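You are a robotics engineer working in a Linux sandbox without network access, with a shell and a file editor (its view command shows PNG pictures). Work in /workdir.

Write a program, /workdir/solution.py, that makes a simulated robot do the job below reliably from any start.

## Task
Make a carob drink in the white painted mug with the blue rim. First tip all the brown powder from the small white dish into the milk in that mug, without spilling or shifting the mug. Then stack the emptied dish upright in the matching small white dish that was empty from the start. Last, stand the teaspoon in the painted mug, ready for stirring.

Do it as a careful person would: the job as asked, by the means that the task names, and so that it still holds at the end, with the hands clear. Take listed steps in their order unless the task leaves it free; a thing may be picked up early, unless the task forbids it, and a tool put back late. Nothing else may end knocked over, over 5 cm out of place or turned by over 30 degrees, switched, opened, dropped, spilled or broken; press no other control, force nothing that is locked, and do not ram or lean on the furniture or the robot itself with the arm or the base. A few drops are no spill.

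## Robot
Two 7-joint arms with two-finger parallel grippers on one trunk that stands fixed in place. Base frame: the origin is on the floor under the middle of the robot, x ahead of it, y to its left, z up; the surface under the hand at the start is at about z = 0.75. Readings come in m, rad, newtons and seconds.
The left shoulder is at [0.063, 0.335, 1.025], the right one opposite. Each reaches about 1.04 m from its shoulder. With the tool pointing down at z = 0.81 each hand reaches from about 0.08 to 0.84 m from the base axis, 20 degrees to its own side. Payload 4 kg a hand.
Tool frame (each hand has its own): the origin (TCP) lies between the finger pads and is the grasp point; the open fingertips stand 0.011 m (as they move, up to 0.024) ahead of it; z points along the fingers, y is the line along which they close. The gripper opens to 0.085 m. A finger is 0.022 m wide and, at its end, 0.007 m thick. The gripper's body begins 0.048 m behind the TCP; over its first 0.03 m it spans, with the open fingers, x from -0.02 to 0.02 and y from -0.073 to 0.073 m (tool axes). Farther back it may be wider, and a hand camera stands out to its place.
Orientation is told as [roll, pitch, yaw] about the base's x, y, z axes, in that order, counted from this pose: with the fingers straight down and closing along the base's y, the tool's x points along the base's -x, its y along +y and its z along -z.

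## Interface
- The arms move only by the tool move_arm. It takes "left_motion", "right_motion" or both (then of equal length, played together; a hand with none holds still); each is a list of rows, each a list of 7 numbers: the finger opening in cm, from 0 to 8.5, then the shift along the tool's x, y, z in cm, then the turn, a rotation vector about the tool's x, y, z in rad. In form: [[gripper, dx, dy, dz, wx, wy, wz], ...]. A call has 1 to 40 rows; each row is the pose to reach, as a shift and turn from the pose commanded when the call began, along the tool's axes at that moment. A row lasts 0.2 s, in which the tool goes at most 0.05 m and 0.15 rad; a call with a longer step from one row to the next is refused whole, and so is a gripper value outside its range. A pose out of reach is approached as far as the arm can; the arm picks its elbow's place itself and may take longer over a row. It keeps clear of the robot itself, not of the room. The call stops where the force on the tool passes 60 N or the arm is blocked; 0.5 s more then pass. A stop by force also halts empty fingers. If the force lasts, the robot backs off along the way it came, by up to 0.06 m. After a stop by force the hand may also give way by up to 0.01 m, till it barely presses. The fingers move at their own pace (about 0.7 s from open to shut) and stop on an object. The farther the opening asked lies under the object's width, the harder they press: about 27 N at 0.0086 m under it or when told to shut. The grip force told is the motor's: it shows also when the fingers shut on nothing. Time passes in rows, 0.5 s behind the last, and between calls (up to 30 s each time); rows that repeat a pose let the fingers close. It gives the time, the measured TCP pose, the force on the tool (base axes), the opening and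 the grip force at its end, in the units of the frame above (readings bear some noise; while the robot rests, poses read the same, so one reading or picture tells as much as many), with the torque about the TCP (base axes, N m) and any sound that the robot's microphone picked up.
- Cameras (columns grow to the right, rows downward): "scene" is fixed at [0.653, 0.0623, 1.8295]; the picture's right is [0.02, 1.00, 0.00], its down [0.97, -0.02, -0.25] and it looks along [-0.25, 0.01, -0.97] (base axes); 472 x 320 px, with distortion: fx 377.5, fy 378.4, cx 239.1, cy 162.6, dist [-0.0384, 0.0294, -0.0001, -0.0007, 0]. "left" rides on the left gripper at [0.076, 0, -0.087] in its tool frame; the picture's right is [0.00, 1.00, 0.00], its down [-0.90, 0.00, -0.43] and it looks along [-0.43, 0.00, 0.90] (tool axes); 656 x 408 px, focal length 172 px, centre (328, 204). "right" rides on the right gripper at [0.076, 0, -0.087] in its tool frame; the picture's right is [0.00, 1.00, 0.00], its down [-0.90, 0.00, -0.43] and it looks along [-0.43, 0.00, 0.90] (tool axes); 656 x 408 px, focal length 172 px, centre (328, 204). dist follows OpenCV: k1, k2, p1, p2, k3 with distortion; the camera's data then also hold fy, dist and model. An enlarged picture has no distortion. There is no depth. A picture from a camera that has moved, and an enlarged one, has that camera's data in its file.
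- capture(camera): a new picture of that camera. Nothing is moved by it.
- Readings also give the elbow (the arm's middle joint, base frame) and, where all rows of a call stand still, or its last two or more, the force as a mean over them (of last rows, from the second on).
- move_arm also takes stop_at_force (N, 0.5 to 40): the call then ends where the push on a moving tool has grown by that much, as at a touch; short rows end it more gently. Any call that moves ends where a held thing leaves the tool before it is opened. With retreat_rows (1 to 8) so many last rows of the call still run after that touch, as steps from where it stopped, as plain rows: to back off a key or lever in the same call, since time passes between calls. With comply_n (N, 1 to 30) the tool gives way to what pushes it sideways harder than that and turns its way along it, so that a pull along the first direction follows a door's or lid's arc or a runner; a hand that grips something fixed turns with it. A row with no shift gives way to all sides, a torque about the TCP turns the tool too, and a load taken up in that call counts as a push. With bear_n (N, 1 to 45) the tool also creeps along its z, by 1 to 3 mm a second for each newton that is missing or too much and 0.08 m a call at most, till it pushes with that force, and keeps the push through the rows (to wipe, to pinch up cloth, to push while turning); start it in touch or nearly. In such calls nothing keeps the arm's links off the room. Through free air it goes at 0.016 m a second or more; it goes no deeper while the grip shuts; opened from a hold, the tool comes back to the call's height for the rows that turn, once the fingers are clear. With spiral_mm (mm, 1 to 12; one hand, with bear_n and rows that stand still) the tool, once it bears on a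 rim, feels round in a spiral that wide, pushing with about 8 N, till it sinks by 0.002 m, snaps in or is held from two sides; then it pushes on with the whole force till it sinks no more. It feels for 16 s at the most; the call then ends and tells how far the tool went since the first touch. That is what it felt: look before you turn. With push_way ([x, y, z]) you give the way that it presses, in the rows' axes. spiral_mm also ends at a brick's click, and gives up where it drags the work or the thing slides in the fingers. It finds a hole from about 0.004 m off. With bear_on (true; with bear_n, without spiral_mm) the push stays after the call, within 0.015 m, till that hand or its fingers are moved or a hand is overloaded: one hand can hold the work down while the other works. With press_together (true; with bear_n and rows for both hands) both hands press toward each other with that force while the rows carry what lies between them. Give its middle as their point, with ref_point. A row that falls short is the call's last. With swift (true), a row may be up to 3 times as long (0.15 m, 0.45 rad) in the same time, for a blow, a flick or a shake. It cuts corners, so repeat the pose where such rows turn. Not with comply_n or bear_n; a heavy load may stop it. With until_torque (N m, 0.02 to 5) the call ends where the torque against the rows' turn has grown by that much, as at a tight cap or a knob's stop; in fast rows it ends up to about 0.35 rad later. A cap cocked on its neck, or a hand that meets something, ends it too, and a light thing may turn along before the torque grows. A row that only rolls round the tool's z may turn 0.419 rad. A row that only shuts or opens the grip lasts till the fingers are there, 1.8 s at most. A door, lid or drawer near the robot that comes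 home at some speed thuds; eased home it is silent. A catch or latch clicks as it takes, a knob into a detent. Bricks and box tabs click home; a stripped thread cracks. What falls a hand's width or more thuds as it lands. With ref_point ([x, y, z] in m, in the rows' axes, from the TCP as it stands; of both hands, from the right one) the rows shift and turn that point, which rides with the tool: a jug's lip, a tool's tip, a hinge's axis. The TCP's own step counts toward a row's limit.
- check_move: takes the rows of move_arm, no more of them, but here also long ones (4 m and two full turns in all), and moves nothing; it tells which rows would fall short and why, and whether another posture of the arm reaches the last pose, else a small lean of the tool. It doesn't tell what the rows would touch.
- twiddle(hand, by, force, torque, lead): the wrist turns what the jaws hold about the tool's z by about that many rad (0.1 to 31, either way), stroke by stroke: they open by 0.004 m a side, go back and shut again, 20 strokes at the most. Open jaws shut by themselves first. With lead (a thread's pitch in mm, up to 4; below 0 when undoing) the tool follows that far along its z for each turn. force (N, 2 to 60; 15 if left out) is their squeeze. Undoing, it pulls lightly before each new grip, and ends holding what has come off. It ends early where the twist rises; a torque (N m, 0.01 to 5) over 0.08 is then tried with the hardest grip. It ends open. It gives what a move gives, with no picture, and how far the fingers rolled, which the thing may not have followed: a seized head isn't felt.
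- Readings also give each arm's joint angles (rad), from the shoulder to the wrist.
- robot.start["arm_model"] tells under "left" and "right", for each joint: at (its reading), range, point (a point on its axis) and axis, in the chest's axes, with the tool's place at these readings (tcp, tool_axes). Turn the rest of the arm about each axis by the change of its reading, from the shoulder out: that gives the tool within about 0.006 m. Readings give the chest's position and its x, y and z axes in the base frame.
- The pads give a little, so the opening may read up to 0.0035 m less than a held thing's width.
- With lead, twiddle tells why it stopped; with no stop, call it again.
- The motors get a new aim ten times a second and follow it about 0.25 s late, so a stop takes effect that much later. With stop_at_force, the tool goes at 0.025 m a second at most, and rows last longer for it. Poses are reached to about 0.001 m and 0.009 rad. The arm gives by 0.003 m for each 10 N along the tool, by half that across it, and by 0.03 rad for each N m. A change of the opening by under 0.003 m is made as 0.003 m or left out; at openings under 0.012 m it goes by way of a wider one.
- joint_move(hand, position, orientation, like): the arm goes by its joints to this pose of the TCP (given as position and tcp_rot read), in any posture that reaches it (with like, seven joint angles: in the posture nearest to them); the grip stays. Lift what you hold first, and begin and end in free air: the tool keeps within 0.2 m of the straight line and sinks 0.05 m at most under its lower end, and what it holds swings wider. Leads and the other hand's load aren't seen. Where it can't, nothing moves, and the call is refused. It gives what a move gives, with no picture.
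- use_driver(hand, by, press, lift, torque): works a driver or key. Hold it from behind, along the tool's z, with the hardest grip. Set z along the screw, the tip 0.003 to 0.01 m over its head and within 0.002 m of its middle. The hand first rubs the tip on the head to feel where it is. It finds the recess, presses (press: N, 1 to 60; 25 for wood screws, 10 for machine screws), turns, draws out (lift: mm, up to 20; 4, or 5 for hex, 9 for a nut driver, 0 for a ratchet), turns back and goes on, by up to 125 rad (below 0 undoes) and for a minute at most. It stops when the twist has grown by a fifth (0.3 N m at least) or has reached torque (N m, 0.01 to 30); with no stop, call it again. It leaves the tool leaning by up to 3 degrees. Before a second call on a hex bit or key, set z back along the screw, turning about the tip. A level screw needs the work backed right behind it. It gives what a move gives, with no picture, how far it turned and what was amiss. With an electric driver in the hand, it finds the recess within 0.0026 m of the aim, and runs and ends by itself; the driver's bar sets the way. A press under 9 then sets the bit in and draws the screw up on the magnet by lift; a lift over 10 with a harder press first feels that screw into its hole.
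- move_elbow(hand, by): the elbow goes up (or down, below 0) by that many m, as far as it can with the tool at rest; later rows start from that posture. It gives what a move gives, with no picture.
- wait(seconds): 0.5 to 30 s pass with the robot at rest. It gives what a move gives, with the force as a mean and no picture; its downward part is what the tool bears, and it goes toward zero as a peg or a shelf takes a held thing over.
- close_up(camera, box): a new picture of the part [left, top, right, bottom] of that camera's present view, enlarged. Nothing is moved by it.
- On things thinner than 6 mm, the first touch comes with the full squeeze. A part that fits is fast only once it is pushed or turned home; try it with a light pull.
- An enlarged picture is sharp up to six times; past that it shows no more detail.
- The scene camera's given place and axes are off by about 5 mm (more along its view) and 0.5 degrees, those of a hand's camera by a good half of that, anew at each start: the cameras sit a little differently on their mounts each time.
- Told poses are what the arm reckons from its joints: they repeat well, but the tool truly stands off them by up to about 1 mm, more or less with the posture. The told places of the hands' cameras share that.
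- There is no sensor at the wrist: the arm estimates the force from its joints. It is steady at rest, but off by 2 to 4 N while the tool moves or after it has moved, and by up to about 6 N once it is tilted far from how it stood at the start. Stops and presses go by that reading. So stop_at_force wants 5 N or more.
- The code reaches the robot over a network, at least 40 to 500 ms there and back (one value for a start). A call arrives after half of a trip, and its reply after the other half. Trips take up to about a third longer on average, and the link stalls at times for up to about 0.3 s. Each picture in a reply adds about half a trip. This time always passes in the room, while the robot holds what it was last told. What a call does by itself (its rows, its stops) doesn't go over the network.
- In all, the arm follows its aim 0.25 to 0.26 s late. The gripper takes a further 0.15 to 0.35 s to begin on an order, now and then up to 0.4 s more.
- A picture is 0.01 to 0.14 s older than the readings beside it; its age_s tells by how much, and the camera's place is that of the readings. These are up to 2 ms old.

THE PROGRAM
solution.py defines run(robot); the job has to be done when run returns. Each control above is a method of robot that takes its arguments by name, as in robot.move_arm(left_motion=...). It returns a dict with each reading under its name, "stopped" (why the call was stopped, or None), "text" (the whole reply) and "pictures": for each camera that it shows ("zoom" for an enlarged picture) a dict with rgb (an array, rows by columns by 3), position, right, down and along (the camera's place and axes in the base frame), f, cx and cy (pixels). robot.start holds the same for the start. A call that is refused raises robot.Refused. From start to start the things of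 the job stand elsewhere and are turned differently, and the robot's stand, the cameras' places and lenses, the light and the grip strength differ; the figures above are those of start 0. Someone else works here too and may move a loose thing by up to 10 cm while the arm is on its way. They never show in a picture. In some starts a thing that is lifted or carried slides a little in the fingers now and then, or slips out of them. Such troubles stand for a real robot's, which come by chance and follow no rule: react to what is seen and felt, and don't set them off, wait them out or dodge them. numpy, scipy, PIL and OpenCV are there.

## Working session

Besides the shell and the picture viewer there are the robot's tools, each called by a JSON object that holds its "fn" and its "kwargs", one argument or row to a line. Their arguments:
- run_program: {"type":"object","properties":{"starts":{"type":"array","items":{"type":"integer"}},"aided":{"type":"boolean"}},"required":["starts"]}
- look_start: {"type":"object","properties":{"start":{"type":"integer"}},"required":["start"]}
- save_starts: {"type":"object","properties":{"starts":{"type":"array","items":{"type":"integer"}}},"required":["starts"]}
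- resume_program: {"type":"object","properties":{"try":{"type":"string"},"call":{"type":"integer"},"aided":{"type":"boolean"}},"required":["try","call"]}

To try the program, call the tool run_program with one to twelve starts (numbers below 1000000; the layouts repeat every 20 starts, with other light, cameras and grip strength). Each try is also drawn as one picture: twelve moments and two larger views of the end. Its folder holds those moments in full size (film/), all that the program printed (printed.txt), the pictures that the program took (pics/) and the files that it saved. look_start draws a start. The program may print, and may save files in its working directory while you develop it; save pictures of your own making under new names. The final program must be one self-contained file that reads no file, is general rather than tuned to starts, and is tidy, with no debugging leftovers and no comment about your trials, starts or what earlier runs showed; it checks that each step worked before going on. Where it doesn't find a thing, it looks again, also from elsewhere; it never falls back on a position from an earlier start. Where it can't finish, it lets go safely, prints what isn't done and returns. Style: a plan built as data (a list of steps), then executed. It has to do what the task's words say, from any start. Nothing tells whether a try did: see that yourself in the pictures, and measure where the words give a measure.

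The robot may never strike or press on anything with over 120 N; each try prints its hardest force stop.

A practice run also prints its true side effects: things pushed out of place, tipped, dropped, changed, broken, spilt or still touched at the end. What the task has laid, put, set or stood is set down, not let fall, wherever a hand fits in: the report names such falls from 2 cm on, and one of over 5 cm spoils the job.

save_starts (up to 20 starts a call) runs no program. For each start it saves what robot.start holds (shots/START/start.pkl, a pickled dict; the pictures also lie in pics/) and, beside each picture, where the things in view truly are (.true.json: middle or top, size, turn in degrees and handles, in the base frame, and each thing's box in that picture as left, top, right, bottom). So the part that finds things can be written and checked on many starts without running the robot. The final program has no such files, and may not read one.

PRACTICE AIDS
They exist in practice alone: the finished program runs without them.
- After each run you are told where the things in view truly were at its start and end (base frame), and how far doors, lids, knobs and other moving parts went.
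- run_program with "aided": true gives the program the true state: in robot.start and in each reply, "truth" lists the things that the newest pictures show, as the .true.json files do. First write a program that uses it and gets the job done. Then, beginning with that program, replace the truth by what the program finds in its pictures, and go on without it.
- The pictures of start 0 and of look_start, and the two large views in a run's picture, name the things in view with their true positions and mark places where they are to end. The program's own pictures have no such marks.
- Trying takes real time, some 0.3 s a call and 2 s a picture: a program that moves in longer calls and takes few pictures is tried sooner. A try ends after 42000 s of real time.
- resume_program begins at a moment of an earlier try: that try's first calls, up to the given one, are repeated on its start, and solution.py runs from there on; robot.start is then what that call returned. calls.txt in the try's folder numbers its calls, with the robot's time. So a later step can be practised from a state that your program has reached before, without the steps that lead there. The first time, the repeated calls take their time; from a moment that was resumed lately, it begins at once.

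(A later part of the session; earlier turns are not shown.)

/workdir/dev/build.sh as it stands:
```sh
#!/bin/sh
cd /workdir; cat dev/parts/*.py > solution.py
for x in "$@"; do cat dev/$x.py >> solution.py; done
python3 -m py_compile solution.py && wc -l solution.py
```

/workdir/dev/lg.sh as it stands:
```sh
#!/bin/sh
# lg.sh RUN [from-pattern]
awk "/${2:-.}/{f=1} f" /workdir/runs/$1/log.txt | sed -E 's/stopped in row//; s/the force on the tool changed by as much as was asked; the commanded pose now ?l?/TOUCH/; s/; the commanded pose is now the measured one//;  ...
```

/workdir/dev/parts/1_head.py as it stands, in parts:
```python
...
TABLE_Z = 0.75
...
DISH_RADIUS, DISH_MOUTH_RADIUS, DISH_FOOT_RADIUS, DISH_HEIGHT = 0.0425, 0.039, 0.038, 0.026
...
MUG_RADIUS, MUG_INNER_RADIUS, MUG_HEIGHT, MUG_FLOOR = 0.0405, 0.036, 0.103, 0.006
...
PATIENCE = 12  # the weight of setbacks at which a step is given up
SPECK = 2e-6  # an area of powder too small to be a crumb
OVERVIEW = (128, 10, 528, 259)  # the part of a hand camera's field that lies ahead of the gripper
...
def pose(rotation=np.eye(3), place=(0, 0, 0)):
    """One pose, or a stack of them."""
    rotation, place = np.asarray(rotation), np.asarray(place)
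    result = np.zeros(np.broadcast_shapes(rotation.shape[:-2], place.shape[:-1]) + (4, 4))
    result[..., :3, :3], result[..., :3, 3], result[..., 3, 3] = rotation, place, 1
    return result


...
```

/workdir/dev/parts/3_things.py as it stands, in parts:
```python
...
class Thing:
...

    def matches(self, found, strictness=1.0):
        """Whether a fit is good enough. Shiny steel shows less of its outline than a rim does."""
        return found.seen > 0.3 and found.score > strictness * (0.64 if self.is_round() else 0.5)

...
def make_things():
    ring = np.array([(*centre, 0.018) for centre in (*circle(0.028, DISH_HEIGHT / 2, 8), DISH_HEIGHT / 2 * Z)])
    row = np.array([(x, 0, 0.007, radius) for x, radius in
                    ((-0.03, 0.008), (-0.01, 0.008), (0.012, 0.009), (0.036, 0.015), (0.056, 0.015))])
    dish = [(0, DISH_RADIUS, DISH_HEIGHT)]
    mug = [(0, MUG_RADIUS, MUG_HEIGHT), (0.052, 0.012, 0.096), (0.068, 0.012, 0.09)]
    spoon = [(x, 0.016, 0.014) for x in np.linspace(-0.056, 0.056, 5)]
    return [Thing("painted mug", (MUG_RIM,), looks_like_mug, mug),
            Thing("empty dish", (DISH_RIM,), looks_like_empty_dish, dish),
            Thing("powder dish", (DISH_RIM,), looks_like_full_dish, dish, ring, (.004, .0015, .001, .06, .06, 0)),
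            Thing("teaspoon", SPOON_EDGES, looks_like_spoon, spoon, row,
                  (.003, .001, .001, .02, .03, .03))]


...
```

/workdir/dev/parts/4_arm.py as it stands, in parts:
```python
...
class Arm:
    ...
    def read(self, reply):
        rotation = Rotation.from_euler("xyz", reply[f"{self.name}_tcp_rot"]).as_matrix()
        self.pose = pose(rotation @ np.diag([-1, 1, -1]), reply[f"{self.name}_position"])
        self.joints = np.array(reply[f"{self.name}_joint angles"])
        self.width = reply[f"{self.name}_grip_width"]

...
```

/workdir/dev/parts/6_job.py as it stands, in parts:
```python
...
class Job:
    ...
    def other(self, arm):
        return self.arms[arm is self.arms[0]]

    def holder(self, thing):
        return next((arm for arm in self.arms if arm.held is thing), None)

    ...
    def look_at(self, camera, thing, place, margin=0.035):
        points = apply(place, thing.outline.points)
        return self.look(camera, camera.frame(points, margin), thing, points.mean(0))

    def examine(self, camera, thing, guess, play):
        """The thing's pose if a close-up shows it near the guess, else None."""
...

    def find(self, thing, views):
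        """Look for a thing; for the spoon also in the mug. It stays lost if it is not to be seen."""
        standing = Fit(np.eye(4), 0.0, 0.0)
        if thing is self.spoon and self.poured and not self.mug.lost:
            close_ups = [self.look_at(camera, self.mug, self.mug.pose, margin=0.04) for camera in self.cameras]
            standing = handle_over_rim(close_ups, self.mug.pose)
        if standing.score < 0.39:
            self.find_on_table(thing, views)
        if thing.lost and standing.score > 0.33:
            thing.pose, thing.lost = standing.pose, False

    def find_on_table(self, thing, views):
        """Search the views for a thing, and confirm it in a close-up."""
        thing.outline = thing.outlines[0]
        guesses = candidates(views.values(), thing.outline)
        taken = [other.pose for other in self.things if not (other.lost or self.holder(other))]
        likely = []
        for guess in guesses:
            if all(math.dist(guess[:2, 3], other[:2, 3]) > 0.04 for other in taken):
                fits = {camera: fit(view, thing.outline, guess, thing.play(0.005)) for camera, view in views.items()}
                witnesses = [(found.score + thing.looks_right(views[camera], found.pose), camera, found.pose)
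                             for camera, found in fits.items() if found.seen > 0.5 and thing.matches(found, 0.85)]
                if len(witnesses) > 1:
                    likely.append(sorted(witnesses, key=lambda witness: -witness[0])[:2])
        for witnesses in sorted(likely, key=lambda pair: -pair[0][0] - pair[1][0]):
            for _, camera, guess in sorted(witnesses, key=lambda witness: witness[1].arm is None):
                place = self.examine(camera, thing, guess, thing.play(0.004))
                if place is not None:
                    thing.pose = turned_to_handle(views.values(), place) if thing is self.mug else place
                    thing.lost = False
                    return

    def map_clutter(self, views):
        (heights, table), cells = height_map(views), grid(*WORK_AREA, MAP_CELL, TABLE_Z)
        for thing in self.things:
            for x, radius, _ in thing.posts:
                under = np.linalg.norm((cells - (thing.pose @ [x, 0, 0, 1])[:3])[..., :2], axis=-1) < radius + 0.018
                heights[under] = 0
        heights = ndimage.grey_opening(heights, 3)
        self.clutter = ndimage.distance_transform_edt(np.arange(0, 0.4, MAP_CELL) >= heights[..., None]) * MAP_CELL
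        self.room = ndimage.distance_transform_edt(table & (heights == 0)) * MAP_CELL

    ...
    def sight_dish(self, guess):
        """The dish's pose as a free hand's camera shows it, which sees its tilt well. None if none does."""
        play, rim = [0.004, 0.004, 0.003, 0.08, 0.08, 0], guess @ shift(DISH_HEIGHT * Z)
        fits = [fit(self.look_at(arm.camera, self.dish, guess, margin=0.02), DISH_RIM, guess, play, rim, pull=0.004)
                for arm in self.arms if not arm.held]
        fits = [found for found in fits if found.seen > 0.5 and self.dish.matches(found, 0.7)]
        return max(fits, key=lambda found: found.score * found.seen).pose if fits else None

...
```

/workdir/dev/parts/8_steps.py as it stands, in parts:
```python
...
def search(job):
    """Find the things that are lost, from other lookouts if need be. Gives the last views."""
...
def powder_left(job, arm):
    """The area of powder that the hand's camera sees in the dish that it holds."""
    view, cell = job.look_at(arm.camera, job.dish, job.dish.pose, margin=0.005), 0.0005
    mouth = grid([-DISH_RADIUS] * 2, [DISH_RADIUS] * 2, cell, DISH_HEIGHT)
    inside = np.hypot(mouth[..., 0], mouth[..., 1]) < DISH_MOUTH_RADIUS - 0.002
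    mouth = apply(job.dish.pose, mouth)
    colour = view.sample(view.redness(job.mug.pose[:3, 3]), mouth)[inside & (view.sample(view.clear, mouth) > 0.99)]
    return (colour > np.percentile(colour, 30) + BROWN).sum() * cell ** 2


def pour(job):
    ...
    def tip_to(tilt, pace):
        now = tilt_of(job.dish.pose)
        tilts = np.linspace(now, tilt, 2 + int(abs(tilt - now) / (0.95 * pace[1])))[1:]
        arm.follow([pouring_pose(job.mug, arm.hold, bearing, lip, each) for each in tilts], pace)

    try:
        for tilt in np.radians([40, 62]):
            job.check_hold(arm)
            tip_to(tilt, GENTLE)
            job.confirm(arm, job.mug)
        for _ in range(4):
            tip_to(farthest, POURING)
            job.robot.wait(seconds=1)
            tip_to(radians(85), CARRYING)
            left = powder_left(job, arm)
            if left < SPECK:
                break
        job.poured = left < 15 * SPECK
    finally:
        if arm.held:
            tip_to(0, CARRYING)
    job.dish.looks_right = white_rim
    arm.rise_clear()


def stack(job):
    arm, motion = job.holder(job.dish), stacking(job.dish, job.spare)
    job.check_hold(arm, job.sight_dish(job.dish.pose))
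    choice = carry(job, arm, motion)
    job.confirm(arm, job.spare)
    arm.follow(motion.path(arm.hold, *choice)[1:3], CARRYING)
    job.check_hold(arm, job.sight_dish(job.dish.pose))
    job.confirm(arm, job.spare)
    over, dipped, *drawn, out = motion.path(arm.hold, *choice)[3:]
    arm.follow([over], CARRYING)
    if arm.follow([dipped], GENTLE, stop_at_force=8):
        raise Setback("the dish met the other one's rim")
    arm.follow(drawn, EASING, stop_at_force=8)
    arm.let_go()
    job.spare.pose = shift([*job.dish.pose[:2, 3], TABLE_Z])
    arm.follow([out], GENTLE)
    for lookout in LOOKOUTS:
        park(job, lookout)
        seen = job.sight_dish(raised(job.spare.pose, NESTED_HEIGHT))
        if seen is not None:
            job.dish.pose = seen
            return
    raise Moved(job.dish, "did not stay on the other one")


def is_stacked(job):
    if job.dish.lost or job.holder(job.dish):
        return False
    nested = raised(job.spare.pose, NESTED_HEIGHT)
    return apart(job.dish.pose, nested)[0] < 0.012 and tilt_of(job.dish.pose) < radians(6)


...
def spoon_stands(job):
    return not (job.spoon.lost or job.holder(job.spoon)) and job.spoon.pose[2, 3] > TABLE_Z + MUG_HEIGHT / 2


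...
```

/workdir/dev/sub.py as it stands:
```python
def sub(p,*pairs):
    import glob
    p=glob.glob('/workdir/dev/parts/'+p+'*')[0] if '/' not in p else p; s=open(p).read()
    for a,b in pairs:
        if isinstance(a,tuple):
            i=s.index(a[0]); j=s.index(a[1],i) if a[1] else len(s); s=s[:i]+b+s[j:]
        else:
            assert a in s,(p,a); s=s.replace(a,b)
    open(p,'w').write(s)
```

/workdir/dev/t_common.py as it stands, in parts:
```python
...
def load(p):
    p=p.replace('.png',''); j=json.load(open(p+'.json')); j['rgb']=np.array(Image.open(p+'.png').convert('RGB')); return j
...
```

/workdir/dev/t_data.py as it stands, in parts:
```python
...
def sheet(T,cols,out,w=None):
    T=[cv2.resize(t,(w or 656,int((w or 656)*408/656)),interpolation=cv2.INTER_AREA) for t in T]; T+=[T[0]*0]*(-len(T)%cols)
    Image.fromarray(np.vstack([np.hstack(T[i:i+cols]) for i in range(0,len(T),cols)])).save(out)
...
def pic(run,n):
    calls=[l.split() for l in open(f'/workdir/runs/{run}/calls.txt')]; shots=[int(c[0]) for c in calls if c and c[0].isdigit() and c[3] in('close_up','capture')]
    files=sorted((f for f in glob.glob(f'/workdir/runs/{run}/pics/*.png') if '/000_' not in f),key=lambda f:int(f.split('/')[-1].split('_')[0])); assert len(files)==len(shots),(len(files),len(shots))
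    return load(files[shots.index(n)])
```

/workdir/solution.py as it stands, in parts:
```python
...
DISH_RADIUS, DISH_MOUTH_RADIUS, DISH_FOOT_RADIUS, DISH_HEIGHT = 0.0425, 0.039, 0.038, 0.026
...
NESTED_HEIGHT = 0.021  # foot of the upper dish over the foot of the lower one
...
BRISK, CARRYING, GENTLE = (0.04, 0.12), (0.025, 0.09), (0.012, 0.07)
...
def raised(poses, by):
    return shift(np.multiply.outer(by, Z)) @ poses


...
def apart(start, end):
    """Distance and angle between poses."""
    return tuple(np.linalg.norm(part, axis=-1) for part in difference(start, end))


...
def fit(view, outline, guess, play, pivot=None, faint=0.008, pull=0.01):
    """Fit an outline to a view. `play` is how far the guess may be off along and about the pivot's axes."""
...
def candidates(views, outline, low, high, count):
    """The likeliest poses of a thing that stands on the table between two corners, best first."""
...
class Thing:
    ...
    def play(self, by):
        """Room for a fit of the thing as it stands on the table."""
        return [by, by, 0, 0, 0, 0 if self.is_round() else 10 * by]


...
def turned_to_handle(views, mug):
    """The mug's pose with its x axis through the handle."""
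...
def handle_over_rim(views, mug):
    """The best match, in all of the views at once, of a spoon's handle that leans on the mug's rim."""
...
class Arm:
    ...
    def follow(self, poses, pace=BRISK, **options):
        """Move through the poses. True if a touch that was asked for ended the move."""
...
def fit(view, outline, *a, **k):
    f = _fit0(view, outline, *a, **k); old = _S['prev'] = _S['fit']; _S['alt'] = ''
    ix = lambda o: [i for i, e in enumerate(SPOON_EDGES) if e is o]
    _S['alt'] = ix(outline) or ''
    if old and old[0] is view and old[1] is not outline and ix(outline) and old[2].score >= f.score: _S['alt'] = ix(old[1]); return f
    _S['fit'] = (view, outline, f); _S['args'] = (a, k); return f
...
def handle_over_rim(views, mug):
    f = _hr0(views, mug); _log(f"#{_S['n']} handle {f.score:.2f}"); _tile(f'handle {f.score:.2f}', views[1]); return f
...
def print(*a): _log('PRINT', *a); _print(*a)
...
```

```bash
cd /workdir && dev/lg.sh 036_start118 | grep -v CHECK | sed -n '/powder_left/,/ROUTE teaspoon/p' | grep -v "ROUTE None" | cut -c1-165; for s in 110 111 112 113 114 115 116 117 119; do grep sight runs/036_start$s/log.txt | tail -1 | awk '{printf "%s %s | ", $4,$NF}'; done; grep -h powder_left runs/036*/log.txt | awk '{printf "%s ",$4}';  grep -h "handle" runs/036*/log.txt | awk '{printf "%s ",$4}'
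```

```text
 130.7 #42 powder_left 1.2mm2
 138.5 #45 sight 0.55/1.00 at [0.712 0.131 0.876] tilt 3.6
 138.5 #46 hold 0.79/0.60 (far 0.79) w=0.0048 d=[-2. -3.1 3.7] r=[ 1.4 -0.8 2.2] at [0.713 0.131 0.876] tilt 3.0
 143.4 #48 ROUTE powder dish right hold0 cost 6.3 [60 0] 0s q [ 0.21 1.03 -0.17 1.05 -1.06 0.63 1.52]
 143.4 #49 see empty dish by right: ok 0.84/0.60 d=3.0 at [0.81 0.202 0.75 ] tilt 0.0
 147.2 #51 sight 0.50/0.90 at [0.781 0.146 0.79 ] tilt 8.0
 147.2 #52 hold 0.87/0.58 (far 0.87) w=0.0048 d=[-1.5 -1.9 1. ] r=[ 0.3 -7.4 1.5] at [0.778 0.15 0.789] tilt 7.5
 147.2 #53 see empty dish by right: ok 0.80/0.62 d=0.6 at [0.811 0.201 0.75 ] tilt 0.0
 170.0 #62 sight 0.84/1.00 at [0.811 0.201 0.769] tilt 10.1
 170.0 PRINT stack the emptied dish in the other one: it has not worked
 178.8 #64 ROUTE powder dish left hold1 cost 9.0 [45 2] [15 80] 1s q [-2.25 -1.45 -1.31 0.75 -1.12 1.44 -0.87]
 178.8 #65 see powder dish by left: ok 0.86/1.00 d=0.9 at [0.81 0.202 0.769] tilt 10.1
 181.7 #67 see powder dish by left: ok 0.81/0.71 d=0.8 at [0.809 0.202 0.769] tilt 10.1
 187.9 #71 hold 0.82/0.66 (far 0.83) w=0.006 d=[ 4. -1. -0.2] r=[ 1.9 -2.8 1.8] at [0.811 0.205 0.812] tilt 6.3
 187.9 #72 sight 0.73/0.57 at [0.812 0.207 0.811] tilt 6.3
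 187.9 #73 hold 0.83/0.62 (far 0.84) w=0.006 d=[-0.1 0.1 -0.3] r=[ 0.1 -0. 0.1] at [0.811 0.205 0.812] tilt 6.2
 193.8 #75 ROUTE powder dish left hold0 cost 4.7 [30 80] 0s q [-2.31 -1.36 -1.42 1.13 -1.21 1.22 -0.18]
 193.8 #76 see empty dish by left: ok 0.92/0.81 d=2.2 at [0.806 0.206 0.75 ] tilt 0.0
 196.6 #78 sight 0.48/0.47 NO
 196.6 #79 hold 0.78/0.67 (far 0.81) w=0.006 d=[ 0.2 -0.7 -0. ] r=[ 0. -0.1 0. ] at [0.773 0.244 0.793] tilt 0.0
 196.6 #80 see empty dish by left: ok 0.97/0.48 d=0.6 at [0.807 0.206 0.75 ] tilt 0.0
 217.8 #89 sight 0.86/1.00 at [0.807 0.213 0.77 ] tilt 4.5
 224.2 #91 ROUTE teaspoon right hold3 cost 11.7 [0 2] [165 7 2] 0s q [ 0.2 0.86 -0.24 1.1 0.17 1.38 -0.13]
0.86/1.00 4.6 | 0.82/1.00 1.7 | 0.79/1.00 4.9 | 0.83/1.00 3.8 | 0.81/1.00 3.0 | 0.82/1.00 3.4 | 0.75/1.00 1.5 | 0.80/1.00 0.2 | 0.79/1.00 1.6 | 0.0mm2 0.0mm2 0.0mm2 0.0mm2 0.0mm2 0.0mm2 0.0mm2 0.0mm2 1.2mm2 2.8mm2 2.2mm2 2.0mm2 0.0mm2 0.17 0.67 0.11 0.62 0.31 0.69 0.68 0.07 0.08 0.08 0.08 0.07 0.59 0.63 0.24 0.23 0.24 0.55 0.19 0.67 0.73 
```

```bash
cd /workdir && python3 - <<'EOF'
exec(open('dev/sub.py').read())
sub('6_',('''"""Look for a thing; for the spoon also in the mug. It stays lost if it is not to be seen."""''','''"""Look for a thing, and for a spoon last known high up also in the mug. Unseen, it stays lost."""'''),
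("if thing is self.spoon and self.poured and not self.mug.lost:","if thing is self.spoon and thing.is_high() and not self.mug.lost:"))
sub('3_',("""    def matches(self""","""    def is_high(self):
        return self.pose is not None and self.pose[2, 3] > TABLE_Z + MUG_HEIGHT / 2

    def matches(self"""),("""spoon, row,
                  (.003,""","spoon, row, (.003,"))
sub('8_',("job.spoon.pose[2, 3] > TABLE_Z + MUG_HEIGHT / 2","job.spoon.is_high()"))
EOF
grep powder_left runs/036_start11[89]/log.txt; cat > /tmp/e.py <<'EOF'
exec(open('/workdir/dev/t_data.py').read())
sheet([pic('036_start118',42)['rgb']]+[pic('036_start119',n)['rgb'] for n in (42,46,54)],2,'pics/c.png')
EOF
python3 /tmp/e.py
```

```text
runs/036_start118/log.txt: 130.7 #42 powder_left 1.2mm2
runs/036_start119/log.txt: 132.7 #42 powder_left 2.8mm2
runs/036_start119/log.txt: 145.1 #46 powder_left 2.2mm2
runs/036_start119/log.txt: 157.2 #50 powder_left 2.0mm2
runs/036_start119/log.txt: 169.4 #54 powder_left 0.0mm2
```

View /workdir/pics/c.png

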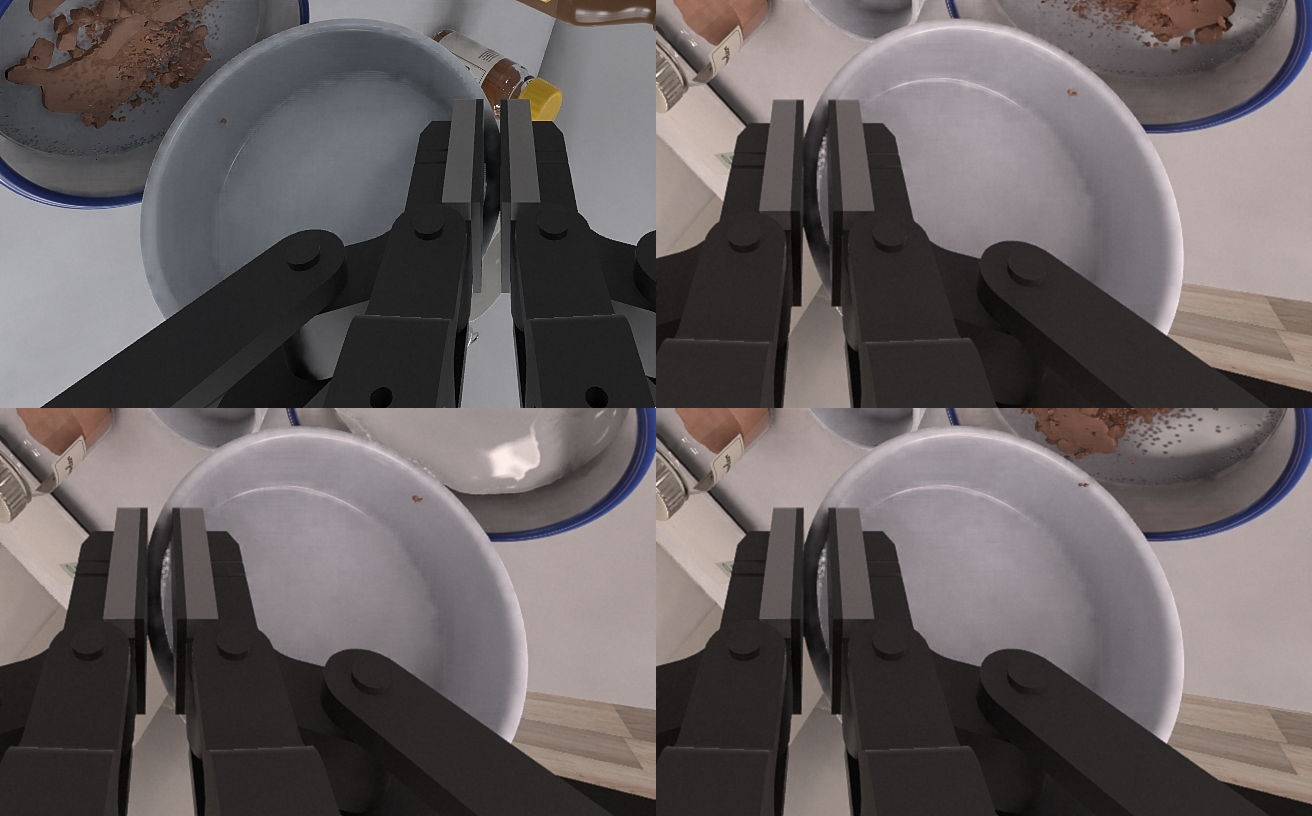

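```bash
cd /workdir && python3 - <<'EOF'
exec(open('dev/sub.py').read())
sub('1_',("SPECK = 2e-6  # an area of powder too small to be a crumb","SPECK, FEW_CRUMBS = 0.8e-6, 25e-6  # areas of powder: too small for a crumb, and what may cling to a dish"))
sub('8_',("        for _ in range(4):\n            tip_to(farthest","        for seconds in (2, 5, 10, 10):\n            tip_to(farthest"),("wait(seconds=1)","wait(seconds=seconds)"),("left < 15 * SPECK","left < FEW_CRUMBS"),("< DISH_MOUTH_RADIUS - 0.002","< DISH_MOUTH_RADIUS - 0.0005"))
EOF
dev/build.sh debug
```

```text
1519 solution.py
```

{"fn": "run_program", "kwargs": {
  "starts": [114,118,119,108],
  "aided": true
}}

```text
start 114: the program ran to its end; ended at 254 s after 129 calls; force stops 0; side effects: none; picture: runs/037_start114/film.png
truly, at the start (base frame, m): small dish middle [0.583, 0.188, 0.763], turned 178.0 degrees; painted mug middle [0.548, -0.023, 0.801], turned 106.0 degrees; small dish middle [0.709, 0.325, 0.763], turned 22.0 degrees; teaspoon middle [0.566, -0.384, 0.757], turned 153.0 degrees
truly, at the end (base frame, m): small dish middle [0.713, 0.327, 0.783], turned -160.0 degrees; painted mug middle [0.548, -0.023, 0.801], turned 106.0 degrees; small dish middle [0.713, 0.327, 0.763], turned 20.0 degrees; teaspoon middle [0.553, -0.026, 0.819], turned -93.0 degrees
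truly, parts that move: kitchen scale tare button slides from 0 (shut) to 2 (open) mm: -0 at the start, -0 to -0 on the way, -0 at the end
stack the emptied dish in the other one: it has not worked
pick up the teaspoon: the teaspoon is no longer where it was

start 118: the program ran to its end; ended at 224 s after 90 calls; force stops 0; side effects: none; picture: runs/037_start118/film.png
truly, at the start (base frame, m): small dish middle [0.597, 0.036, 0.763], turned -167.0 degrees; painted mug middle [0.676, 0.181, 0.801], turned 105.0 degrees; small dish middle [0.811, 0.202, 0.763], turned 56.0 degrees; teaspoon middle [0.601, -0.159, 0.757], turned -164.0 degrees; lid middle [0.697, 0.325, 0.849], turned -75.0 degrees; coaster middle [0.557, -0.335, 0.753], turned -78.0 degrees
truly, at the end (base frame, m): small dish middle [0.806, 0.208, 0.784], turned 173.0 degrees; painted mug middle [0.676, 0.181, 0.801], turned 105.0 degrees; small dish middle [0.806, 0.208, 0.763], turned 59.0 degrees; teaspoon middle [0.697, 0.16, 0.82], turned 162.0 degrees; kitchen scale tare button middle [0.534, 0.49, 0.769], slid to -0.0 (shut 0.0, open 0.002); coaster middle [0.557, -0.335, 0.753], turned -78.0 degrees; lid middle [0.697, 0.325, 0.849], turned -75.0 degrees; kitchen scale middle [0.617, 0.55, 0.759], turned -87.0 degrees
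truly, parts that move: kitchen scale tare button slides from 0 (shut) to 2 (open) mm: -0 at the start, -0 to -0 on the way, -0 at the end; syrup bottle flip lid turns from 0 (shut) to 150 (open) degrees: -0 at the start, -0 to -0 on the way, -0 at the end

start 119: the program ran to its end; ended at 281 s after 102 calls; force stops 0; side effects: none; picture: runs/037_start119/film.png
truly, at the start (base frame, m): small dish middle [0.528, 0.349, 0.763], turned 172.0 degrees; painted mug middle [0.66, -0.003, 0.801], turned 125.0 degrees; small dish middle [0.677, 0.141, 0.763], turned -151.0 degrees; teaspoon middle [0.452, -0.39, 0.757], turned -122.0 degrees
truly, at the end (base frame, m): small dish middle [0.678, 0.134, 0.785], turned 43.0 degrees; painted mug middle [0.66, -0.003, 0.801], turned 125.0 degrees; small dish middle [0.677, 0.134, 0.763], turned -150.0 degrees; teaspoon middle [0.664, -0.005, 0.819], turned -74.0 degrees; kitchen scale tare button middle [0.539, 0.44, 0.769], slid to -0.0 (shut 0.0, open 0.002); coaster middle [0.562, -0.385, 0.753], turned -78.0 degrees; kitchen scale middle [0.622, 0.5, 0.759], turned -87.0 degrees; lid middle [0.702, 0.275, 0.849], turned -75.0 degrees
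truly, parts that move: kitchen scale tare button slides from 0 (shut) to 2 (open) mm: -0 at the start, -0 to -0 on the way, -0 at the end

start 108: the program ran to its end; ended at 247 s after 122 calls; force stops 0; side effects: none; picture: runs/037_start108/film.png
truly, at the start (base frame, m): small dish middle [0.436, 0.194, 0.763], turned -113.0 degrees; painted mug middle [0.496, -0.105, 0.801], turned -108.0 degrees; small dish middle [0.529, 0.339, 0.763], turned 85.0 degrees; teaspoon middle [0.756, -0.135, 0.757], turned -42.0 degrees
truly, at the end (base frame, m): small dish middle [0.521, 0.336, 0.784], turned -100.0 degrees; painted mug middle [0.496, -0.105, 0.801], turned -108.0 degrees; small dish middle [0.521, 0.336, 0.763], turned 81.0 degrees; teaspoon middle [0.5, -0.072, 0.821], turned -57.0 degrees
truly, parts that move: kitchen scale tare button slides from 0 (shut) to 2 (open) mm: -0 at the start, -0 to -0 on the way, -0 at the end
pick up the teaspoon: the teaspoon is no longer where it was
```

```bash
cd /workdir; for s in 114 118 119 108; do echo -n "$s: "; grep powder_left runs/037_start$s/log.txt | awk '{printf "%s %s ",$2,$4}'; grep -m1 "ROUTE powder" runs/037_start$s/log.txt | cut -c25-110; done; dev/lg.sh 037_start114 | grep -v CHECK | sed -n '/ROUTE powder/,/ROUTE teaspoon/p' | grep -v "ROUTE None" | cut -c1-150 | head -22
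```

```text
114: #42 0.0mm2 dish left hold4 cost 15.5 [270   2] [225  35 148   2] [300  80] 29s q [-0.49  1.09 -0.
118: #42 0.0mm2 dish right hold5 cost 10.8 [90  2] [135  55 148   2] [60  0] 26s q [-0.1   1.03 -0.22 
119: #42 4.0mm2 #46 4.0mm2 #50 3.5mm2 #54 0.0mm2 dish right hold4 cost 16.7 [120   2] [300  35 148   7] [ 0 35] 28s q [ 0.33  1.25 -0.5
108: #42 0.0mm2 dish left hold4 cost 10.1 [255   2] [225  35 148   2] [270  35] 34s q [-0.53  0.98 -0.
 87.0 #22 ROUTE powder dish left hold4 cost 15.5 [270 2] [225 35 148 2] [300 80] 29s q [-0.49 1.09 -0.3 1.06 -0.62 1.51 1.96]
 87.0 #23 see powder dish by left: ok 0.85/0.88 d=1.0 err [0.4 0.1 0. ] tilt 0.0/0
 89.1 #25 see powder dish by left: ok 0.86/0.67 d=0.3 err [0.1 0.2 0. ] tilt 0.0/0
 94.6 #29 hold 1.02/0.55 (far 1.02) w=0.0059 d=[-3.5 0.9 -3.8] r=[-2.4 -0.9 -4. ] err [-0.1 -1.6 -2.2] tilt 4.7/3
 98.1 #31 ROUTE powder dish left hold0 cost 13.7 [225 35 148 2] [285 80] 1s q [-0.23 1.18 -0.39 1.17 -0.65 1.22 2.07]
 100.5 #33 hold 0.93/0.59 (far 0.92) w=0.0059 d=[0.1 0.8 0.4] r=[ 0.1 -0.4 0.1] err [-0.8 -2. -2. ] tilt 0.5/3
 104.3 #35 see mug by left: ok 0.96/0.67 d=2.8 err [0.5 0.9 0. ] tilt 0.0/0
 104.3 #36 hold 0.96/0.58 (far 0.96) w=0.0059 d=[ 0. -0.6 0.4] r=[-0.1 0.3 -0.1] err [ 0. -0.7 -2.8] tilt 39.7/39
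 107.3 #38 see mug by left: ok 0.90/0.73 d=0.7 err [0.1 0.3 0. ] tilt 0.0/0
 121.3 #42 powder_left 0.0mm2
 126.5 #45 sight 0.75/0.73 err [ 2.3 3.4 -2.9] tilt 3.8/3
 126.5 #46 hold 0.79/0.56 (far 0.94) w=0.0059 d=[-1.1 -1. 1.8] r=[1.1 2.8 2.3] err [-0.5 -2.8 -4.3] tilt 3.7/3
 131.6 #48 ROUTE powder dish left hold0 cost 4.0 [300 80] 0s q [-0.66 0.87 -0.39 1.5 -0.85 0.98 1.94]
 131.6 #49 see empty dish by left: ok 0.90/0.40 d=1.2 err [ 0.1 -0.5 0. ] tilt 0.0/0
 133.7 #51 sight 0.60/0.94 err [ 2. 2.7 -2.9] tilt 0.3/1
 133.7 #52 hold 0.80/0.58 (far 0.87) w=0.0059 d=[0. 0.6 0.1] r=[-0. 0.1 -0. ] err [ 1. -2.2 -4.5] tilt 0.4/1
 133.7 #53 see empty dish by left: ok 0.85/0.38 d=0.4 err [-0. -0.2 0. ] tilt 0.0/0
 149.1 #62 sight 0.73/1.00 err [ 1.5 -0.4 -2.6] tilt 11.8/11
 149.1 PRINT stack the emptied dish in the other one: it has not worked
 154.8 #64 ROUTE powder dish left hold3 cost 3.4 [300 2] [300 80] 2s q [-0.61 0.78 -0.29 1.39 -0.6 1.03 1.78]
 154.8 #65 see powder dish by left: ok 0.83/0.98 d=1.4 err [ 0.1 -0.5 -2.3] tilt 11.8/11
 156.9 #67 see powder dish by left: ok 0.75/0.71 d=0.6 err [ 0.7 -0.7 -2.4] tilt 11.8/11
```

```bash
cd /workdir && python3 - <<'EOF'
exec(open('dev/sub.py').read())
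s=open('dev/parts/6_job.py').read()
a=s.index("    def find(self, thing, views):"); b=s.index("    def map_clutter")
s=s[:a]+'''    def find(self, thing, views):
        """Look for a thing where it was being put, then all over the table. Unseen, it stays lost."""
        place, doubtful = None, None
        if thing is self.dish and self.poured and not self.spare.lost:
            place = self.find_nested()
        elif thing is self.spoon and thing.is_high() and not self.mug.lost:
            close_ups = [self.look_at(camera, self.mug, self.mug.pose, margin=0.04) for camera in self.cameras]
            handle = handle_over_rim(close_ups, self.mug.pose)
            place, doubtful = (handle.pose if handle.score > least else None for least in (0.39, 0.33))
        if place is None:
            place = self.find_on_table(thing, views)
        if place is None:
            place = doubtful
        if place is not None:
            thing.pose, thing.lost = place, False

    def find_nested(self):
        """The dish's pose if it was last known over the other dish and is now seen in it, else None."""
        nested = raised(self.spare.pose, NESTED_HEIGHT)
        if math.dist(self.dish.pose[:2, 3], nested[:2, 3]) > DISH_RADIUS:
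            return None
        seen = self.sight_dish(nested)
        return seen if seen is not None and apart(seen, nested)[0] < 0.015 else None

    def find_on_table(self, thing, views):
        """The thing's pose if two of the views show it and a close-up confirms it, else None."""
        thing.outline = thing.outlines[0]
        taken = [other.pose for other in self.things if not (other.lost or self.holder(other))]
        likely = []
        for guess in candidates(views.values(), thing.outline):
            if all(math.dist(guess[:2, 3], other[:2, 3]) > 0.04 for other in taken):
                fits = {camera: fit(view, thing.outline, guess, thing.play(0.005)) for camera, view in views.items()}
                witnesses = [(found.score + thing.looks_right(views[camera], found.pose), camera, found.pose)
                             for camera, found in fits.items() if found.seen > 0.5 and thing.matches(found, 0.85)]
                if len(witnesses) > 1:
                    likely.append(sorted(witnesses, key=lambda witness: -witness[0])[:2])
        for witnesses in sorted(likely, key=lambda pair: -pair[0][0] - pair[1][0]):
            for _, camera, guess in sorted(witnesses, key=lambda witness: witness[1].arm is None):
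                place = self.examine(camera, thing, guess, thing.play(0.004))
                if place is not None:
                    return turned_to_handle(views.values(), place) if thing is self.mug else place
        return None

'''+s[b:]
open('dev/parts/6_job.py','w').write(s)
s=open('dev/parts/8_steps.py').read()
a=s.index("    arm.follow([out], GENTLE)\n"); b=s.index("def is_stacked")
s=s[:a]+'''    job.dish.lost = True
    arm.follow([out], GENTLE)
    search(job)


'''+s[b:]
s=s.replace("    if job.dish.lost or job.holder(job.dish):","    if job.dish.lost or job.spare.lost or job.holder(job.dish):")
open('dev/parts/8_steps.py','w').write(s)
EOF
python3 - <<'EOF'
import glob,re,numpy as np
# how far was the sighted dish from the place expected (last 'empty dish' + drag <= 6mm)?
for f in sorted(glob.glob('/workdir/runs/03[167]_*/log.txt')+glob.glob('/workdir/runs/023_*/log.txt')):
    L=open(f).read(); m=re.findall(r'see empty dish.* at \[(.*?)\].*\n(?:.*ROUTE None.*\n|.*EXTRA.*\n|.*CHECK.*\n)+.*sight.* at \[(.*?)\]',L)
    for a,b in m: print(round(1000*np.linalg.norm(np.array(a.split(),float)+[0,0,.021]-np.array(b.split(),float))),end=' ')
EOF
dev/build.sh; awk 'length>120{print FNR": "length}' solution.py; grep -n "truth\|open(\|pickle\|TODO\|start [0-9]" solution.py; grep -n "#" solution.py | grep -v "# ----" | sed 's/.*#/#/' | cut -c1-110
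```

```text
7 4 6 9 9 5 6 8 10 6 10 10 9 7 5 10 9 5 2 7 8 1418 solution.py
# least log ratio of red to blue of the powder, against the table
# foot of the upper dish over the foot of the lower one
# how far under the mug's rim the fingers may go
# The spoon as it lies, from the handle's end to the tip: place along it, half width, height.
# as it is set into the mug
# Spheres that cover the hand with its jaws ajar, the two finger pads first: x, y, z, radius.
# a narrower grip holds the spoon's handle by its flat faces
# Paces, as the shift and the turn of one row.
# of a carried thing over the table, clear of the mug
# the same, over open table
# the weight of setbacks at which a step is given up
# areas of powder: too small for a crumb, and what may cling to a dish
# the part of a hand camera's field that lies ahead of the gripper
# routes that the planner follows up for each hold
# stretches that lead up to a motion
# 0 where the robot is in the way
# A spoon rests level, overturned, or rolled a little to either side.
# mean match of the part in view
# share of the outline in view
# Both ends of a long thing have to match, as a straight edge fits one of them.
# The cameras disagree by some millimetres, so each one's peaks are widened.
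# A short gap in a column is a part made of glass.
# the floor in front of the table
# one for each way that it may lie, the usual one first
# how much a view of a pose is like it; 0 if not at all
# upright cylinders that it fills as it stands: x, radius, height
# what it fills in a hand: x, y, z, radius
# how far it may settle in a grip, along and about its axes
# where it was last seen
# it has to be looked for
# from where the camera is said to sit on its hand to where it does
# the thing in the fingers
# its pose in the tool frame
# the values that each parameter may take
# what the hand carries
# what the fingertips and the load are meant to come close to
# it can also be made after taking a new grip
# the posture at its end
# for each motion, the choice and the poses, with those that lead up to it
# A hand that stands close to something at the outset has the first stretch to get away.
# how far each cell of space is from anything else
# how much bare table lies round each cell of the work area
# with the hand's camera toward +x
# Where the left hand overlooks the table from (the right one opposite): x, y, z, degrees inward, of lean.
# Jaws that shut a little askew on a handle square it up.
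# fingertips that bear lightly do not ride over the handle
# the check that it has worked
# an earlier step that has to be repeated if it has come undone
```

```bash
cd /workdir && cp solution.py dev/final_v1.py; tail -22 solution.py
```

```text
        try:
            if setback:
                recover(job, setback)
            for each in filter(None, (step.needs, step)):
                if not (step.done(job) or each.done(job)):
                    each.action(job)
            if step.done(job):
                return True
            raise Setback("it has not worked")
        except (Setback, job.robot.Refused) as error:
            setback, patience = error, patience - getattr(error, "weight", NoWay.weight)
            print(f"{step.what}: {error}")
    return False


def run(robot):
    job = Job(robot)
    for number, step in enumerate(PLAN):
        if not carry_out(job, step):
            carry_out(job, replace(CLEAR_HANDS, action=withdraw))
            print("Not done: " + "; ".join(each.what for each in PLAN[number:] if not each.done(job)))
            return
```

{"fn": "run_program", "kwargs": {
  "starts": [120,121,122,123,124,125,126,127,128,129]
}}

```text
start 120: the program ran to its end; ended at 332 s after 146 calls; force stops 0; side effects: none; picture: runs/038_start120/film.png
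truly, at the start (base frame, m): small dish middle [0.659, 0.037, 0.763], turned -174.0 degrees; painted mug middle [0.516, 0.014, 0.801], turned -12.0 degrees; small dish middle [0.61, 0.329, 0.763], turned -108.0 degrees; teaspoon middle [0.458, -0.193, 0.757], turned -92.0 degrees
truly, at the end (base frame, m): small dish middle [0.602, 0.329, 0.784], turned -158.0 degrees; painted mug middle [0.516, 0.014, 0.801], turned -12.0 degrees; small dish middle [0.602, 0.329, 0.763], turned -111.0 degrees; teaspoon middle [0.484, 0.029, 0.821], turned -46.0 degrees; kitchen scale tare button middle [0.584, 0.44, 0.769], slid to -0.0 (shut 0.0, open 0.002); coaster middle [0.607, -0.385, 0.753], turned -78.0 degrees
truly, parts that move: kitchen scale tare button slides from 0 (shut) to 2 (open) mm: -0 at the start, -0 to -0 on the way, -0 at the end; syrup bottle flip lid turns from 0 (shut) to 150 (open) degrees: -0 at the start, -0 to -0 on the way, -0 at the end
pick up the dish of powder: the powder dish slipped out of the fingers
pick up the dish of powder: the right hand stopped 0.082 m and 0.00 rad short
stand the teaspoon in the mug: the teaspoon slipped out of the fingers
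stand the teaspoon in the mug: the teaspoon slipped out of the fingers
stand the teaspoon in the mug: the right hand stopped 0.088 m and 0.00 rad short

start 121: the program ran to its end; ended at 203 s after 93 calls; force stops 0; side effects: none; picture: runs/038_start121/film.png
truly, at the start (base frame, m): small dish middle [0.621, 0.168, 0.763], turned 136.0 degrees; painted mug middle [0.578, 0.0, 0.801], turned -28.0 degrees; small dish middle [0.777, 0.199, 0.763], turned 44.0 degrees; teaspoon middle [0.595, -0.201, 0.757], turned 100.0 degrees; lid middle [0.683, 0.325, 0.849], turned -75.0 degrees; coaster middle [0.543, -0.335, 0.753], turned -78.0 degrees
truly, at the end (base frame, m): small dish middle [0.774, 0.204, 0.784], turned 94.0 degrees; painted mug middle [0.578, 0.0, 0.801], turned -28.0 degrees; small dish middle [0.774, 0.203, 0.763], turned 46.0 degrees; teaspoon middle [0.579, -0.001, 0.821], turned 149.0 degrees; coaster middle [0.543, -0.335, 0.753], turned -78.0 degrees; kitchen scale tare button middle [0.52, 0.49, 0.769], slid to -0.0 (shut 0.0, open 0.002); lid middle [0.683, 0.325, 0.849], turned -75.0 degrees
truly, parts that move: kitchen scale tare button slides from 0 (shut) to 2 (open) mm: -0 at the start, -0 to -0 on the way, -0 at the end; syrup bottle flip lid turns from 0 (shut) to 150 (open) degrees: -0 at the start, -0 to -0 on the way, -0 at the end

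start 122: the program ran to its end; ended at 343 s after 142 calls; force stops 0; side effects: none; picture: runs/038_start122/film.png
truly, at the start (base frame, m): small dish middle [0.721, 0.309, 0.763], turned -148.0 degrees; painted mug middle [0.592, 0.079, 0.801], turned -23.0 degrees; small dish middle [0.878, 0.157, 0.763], turned -43.0 degrees; teaspoon middle [0.59, -0.236, 0.757], turned 121.0 degrees
truly, at the end (base frame, m): small dish middle [0.876, 0.159, 0.785], turned -171.0 degrees; painted mug middle [0.592, 0.079, 0.801], turned -23.0 degrees; small dish middle [0.876, 0.159, 0.763], turned -44.0 degrees; teaspoon middle [0.587, 0.08, 0.819], turned -174.0 degrees; kitchen scale tare button middle [0.68, 0.44, 0.769], slid to -0.0 (shut 0.0, open 0.002)
truly, parts that move: kitchen scale tare button slides from 0 (shut) to 2 (open) mm: -0 at the start, -0 to -0 on the way, -0 at the end
pick up the teaspoon: the teaspoon is no longer where it was
stand the teaspoon in the mug: the teaspoon slipped out of the fingers
stand the teaspoon in the mug: the teaspoon slipped out of the fingers

start 123: the program ran to its end; ended at 221 s after 93 calls; force stops 0; side effects: none; picture: runs/038_start123/film.png
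truly, at the start (base frame, m): small dish middle [0.742, 0.132, 0.763], turned -61.0 degrees; painted mug middle [0.476, -0.185, 0.801], turned 22.0 degrees; small dish middle [0.514, 0.324, 0.763], turned -38.0 degrees; teaspoon middle [0.668, -0.275, 0.757], turned 16.0 degrees
truly, at the end (base frame, m): small dish middle [0.509, 0.324, 0.783], turned -37.0 degrees; painted mug middle [0.476, -0.185, 0.801], turned 22.0 degrees; small dish middle [0.509, 0.324, 0.763], turned -37.0 degrees; teaspoon middle [0.47, -0.204, 0.82], turned 134.0 degrees; kitchen scale tare button middle [0.612, 0.44, 0.769], slid to -0.0 (shut 0.0, open 0.002); coaster middle [0.635, -0.385, 0.753], turned -78.0 degrees
truly, parts that move: kitchen scale tare button slides from 0 (shut) to 2 (open) mm: -0 at the start, -0 to -0 on the way, -0 at the end; syrup bottle flip lid turns from 0 (shut) to 150 (open) degrees: -0 at the start, -0 to -0 on the way, -0 at the end

start 124: the program ran to its end; ended at 218 s after 93 calls; force stops 0; side effects: none; picture: runs/038_start124/film.png
truly, at the start (base frame, m): small dish middle [0.637, 0.214, 0.763], turned 110.0 degrees; painted mug middle [0.525, 0.053, 0.801], turned -83.0 degrees; small dish middle [0.813, 0.105, 0.763], turned -113.0 degrees; teaspoon middle [0.59, -0.258, 0.757], turned -19.0 degrees
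truly, at the end (base frame, m): small dish middle [0.81, 0.107, 0.784], turned 107.0 degrees; painted mug middle [0.525, 0.053, 0.801], turned -83.0 degrees; small dish middle [0.809, 0.106, 0.763], turned -115.0 degrees; teaspoon middle [0.52, 0.056, 0.819], turned 76.0 degrees
truly, parts that move: kitchen scale tare button slides from 0 (shut) to 2 (open) mm: -0 at the start, -0 to -0 on the way, -0 at the end

start 125: the program ran to its end; ended at 261 s after 105 calls; force stops 0; side effects: none; picture: runs/038_start125/film.png
truly, at the start (base frame, m): small dish middle [0.401, 0.132, 0.763], turned 128.0 degrees; painted mug middle [0.429, -0.006, 0.801], turned 31.0 degrees; small dish middle [0.851, 0.169, 0.763], turned 36.0 degrees; teaspoon middle [0.558, -0.191, 0.757], turned 8.0 degrees
truly, at the end (base frame, m): small dish middle [0.847, 0.173, 0.785], turned 46.0 degrees; painted mug middle [0.429, -0.006, 0.801], turned 31.0 degrees; small dish middle [0.846, 0.174, 0.763], turned 35.0 degrees; teaspoon middle [0.404, -0.028, 0.82], turned 45.0 degrees; coaster middle [0.634, -0.335, 0.753], turned -78.0 degrees
truly, parts that move: kitchen scale tare button slides from 0 (shut) to 2 (open) mm: -0 at the start, -0 to -0 on the way, -0 at the end; syrup bottle flip lid turns from 0 (shut) to 150 (open) degrees: -0 at the start, -0 to -0 on the way, -0 at the end
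pick up the teaspoon: the teaspoon is no longer where it was

start 126: the program ran to its end; ended at 197 s after 93 calls; force stops 0; side effects: none; picture: runs/038_start126/film.png
truly, at the start (base frame, m): small dish middle [0.602, 0.283, 0.763], turned 81.0 degrees; painted mug middle [0.539, -0.063, 0.801], turned 79.0 degrees; small dish middle [0.725, 0.109, 0.763], turned -63.0 degrees; teaspoon middle [0.414, -0.146, 0.757], turned 92.0 degrees
truly, at the end (base frame, m): small dish middle [0.721, 0.108, 0.785], turned 42.0 degrees; painted mug middle [0.539, -0.063, 0.801], turned 79.0 degrees; small dish middle [0.721, 0.108, 0.763], turned -64.0 degrees; teaspoon middle [0.549, -0.092, 0.82], turned 135.0 degrees
truly, parts that move: kitchen scale tare button slides from 0 (shut) to 2 (open) mm: -0 at the start, -0 to -0 on the way, -0 at the end; syrup bottle flip lid turns from 0 (shut) to 150 (open) degrees: -0 at the start, -0 to -0 on the way, -0 at the end

start 127: the program ran to its end; ended at 227 s after 93 calls; force stops 0; side effects: none; picture: runs/038_start127/film.png
truly, at the start (base frame, m): small dish middle [0.456, 0.294, 0.763], turned -97.0 degrees; painted mug middle [0.501, 0.066, 0.801], turned 3.0 degrees; small dish middle [0.676, 0.063, 0.763], turned -28.0 degrees; teaspoon middle [0.451, -0.34, 0.757], turned -151.0 degrees
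truly, at the end (base frame, m): small dish middle [0.671, 0.062, 0.784], turned -102.0 degrees; painted mug middle [0.501, 0.066, 0.801], turned 3.0 degrees; small dish middle [0.67, 0.061, 0.763], turned -30.0 degrees; teaspoon middle [0.471, 0.077, 0.82], turned -43.0 degrees; kitchen scale tare button middle [0.566, 0.441, 0.769], slid to -0.0 (shut 0.0, open 0.002); coaster middle [0.589, -0.385, 0.753], turned -78.0 degrees; kitchen scale middle [0.649, 0.5, 0.759], turned -87.0 degrees
truly, parts that move: kitchen scale tare button slides from 0 (shut) to 2 (open) mm: -0 at the start, -0 to -0 on the way, -0 at the end; syrup bottle flip lid turns from 0 (shut) to 150 (open) degrees: -0 at the start, -0 to -0 on the way, -0 at the end

start 128: the program ran to its end; ended at 221 s after 97 calls; force stops 0; side effects: none; picture: runs/038_start128/film.png
truly, at the start (base frame, m): small dish middle [0.436, 0.194, 0.763], turned -113.0 degrees; painted mug middle [0.496, -0.105, 0.801], turned -108.0 degrees; small dish middle [0.529, 0.339, 0.763], turned 85.0 degrees; teaspoon middle [0.756, -0.135, 0.757], turned -42.0 degrees
truly, at the end (base frame, m): small dish middle [0.52, 0.338, 0.784], turned -101.0 degrees; painted mug middle [0.496, -0.105, 0.801], turned -108.0 degrees; small dish middle [0.52, 0.338, 0.763], turned 80.0 degrees; teaspoon middle [0.498, -0.071, 0.82], turned -72.0 degrees
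truly, parts that move: kitchen scale tare button slides from 0 (shut) to 2 (open) mm: -0 at the start, -0 to -0 on the way, -0 at the end

start 129: the program ran to its end; ended at 224 s after 92 calls; force stops 0; side effects: none; picture: runs/038_start129/film.png
truly, at the start (base frame, m): small dish middle [0.52, 0.3, 0.763], turned -3.0 degrees; painted mug middle [0.576, 0.045, 0.801], turned 81.0 degrees; small dish middle [0.743, 0.108, 0.763], turned 137.0 degrees; teaspoon middle [0.434, 0.091, 0.757], turned -78.0 degrees; coaster middle [0.611, -0.335, 0.753], turned -78.0 degrees
truly, at the end (base frame, m): small dish middle [0.738, 0.106, 0.784], turned -2.0 degrees; painted mug middle [0.576, 0.045, 0.801], turned 81.0 degrees; small dish middle [0.737, 0.107, 0.763], turned 139.0 degrees; teaspoon middle [0.586, 0.038, 0.82], turned -149.0 degrees; kitchen scale tare button middle [0.588, 0.491, 0.769], slid to -0.0 (shut 0.0, open 0.002); coaster middle [0.611, -0.335, 0.753], turned -78.0 degrees
truly, parts that move: kitchen scale tare button slides from 0 (shut) to 2 (open) mm: -0 at the start, -0 to -0 on the way, -0 at the end
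```

```bash
cd /workdir; cat > dev/t_end.py <<'EOF'
exec(open('/workdir/dev/t_data.py').read())
T=[]
for d in sorted(glob.glob(f'/workdir/runs/{sys.argv[1]}_*')):
    F=sorted((f for f in glob.glob(d+'/pics/*.png') if '/000_' not in f),key=lambda f:int(f.split('/')[-1].split('_')[0]))
    run=d.split('/')[-1]; calls=[l.split() for l in open(d+'/calls.txt')]; w=[int(c[0]) for c in calls if c and c[0].isdigit() and c[3]=='wait'][-1]
    for im in (pic(run,w+2)['rgb'],load(F[-6])['rgb'],load(F[-2])['rgb']):
        im=cv2.resize(im,(656,408)); cv2.putText(im,run[-3:],(5,35),0,1.3,(0,200,0),3); T.append(im)
sheet(T,6,'pics/c.png',320)
EOF
python3 dev/t_end.py 038
```

```text
(no output)
```

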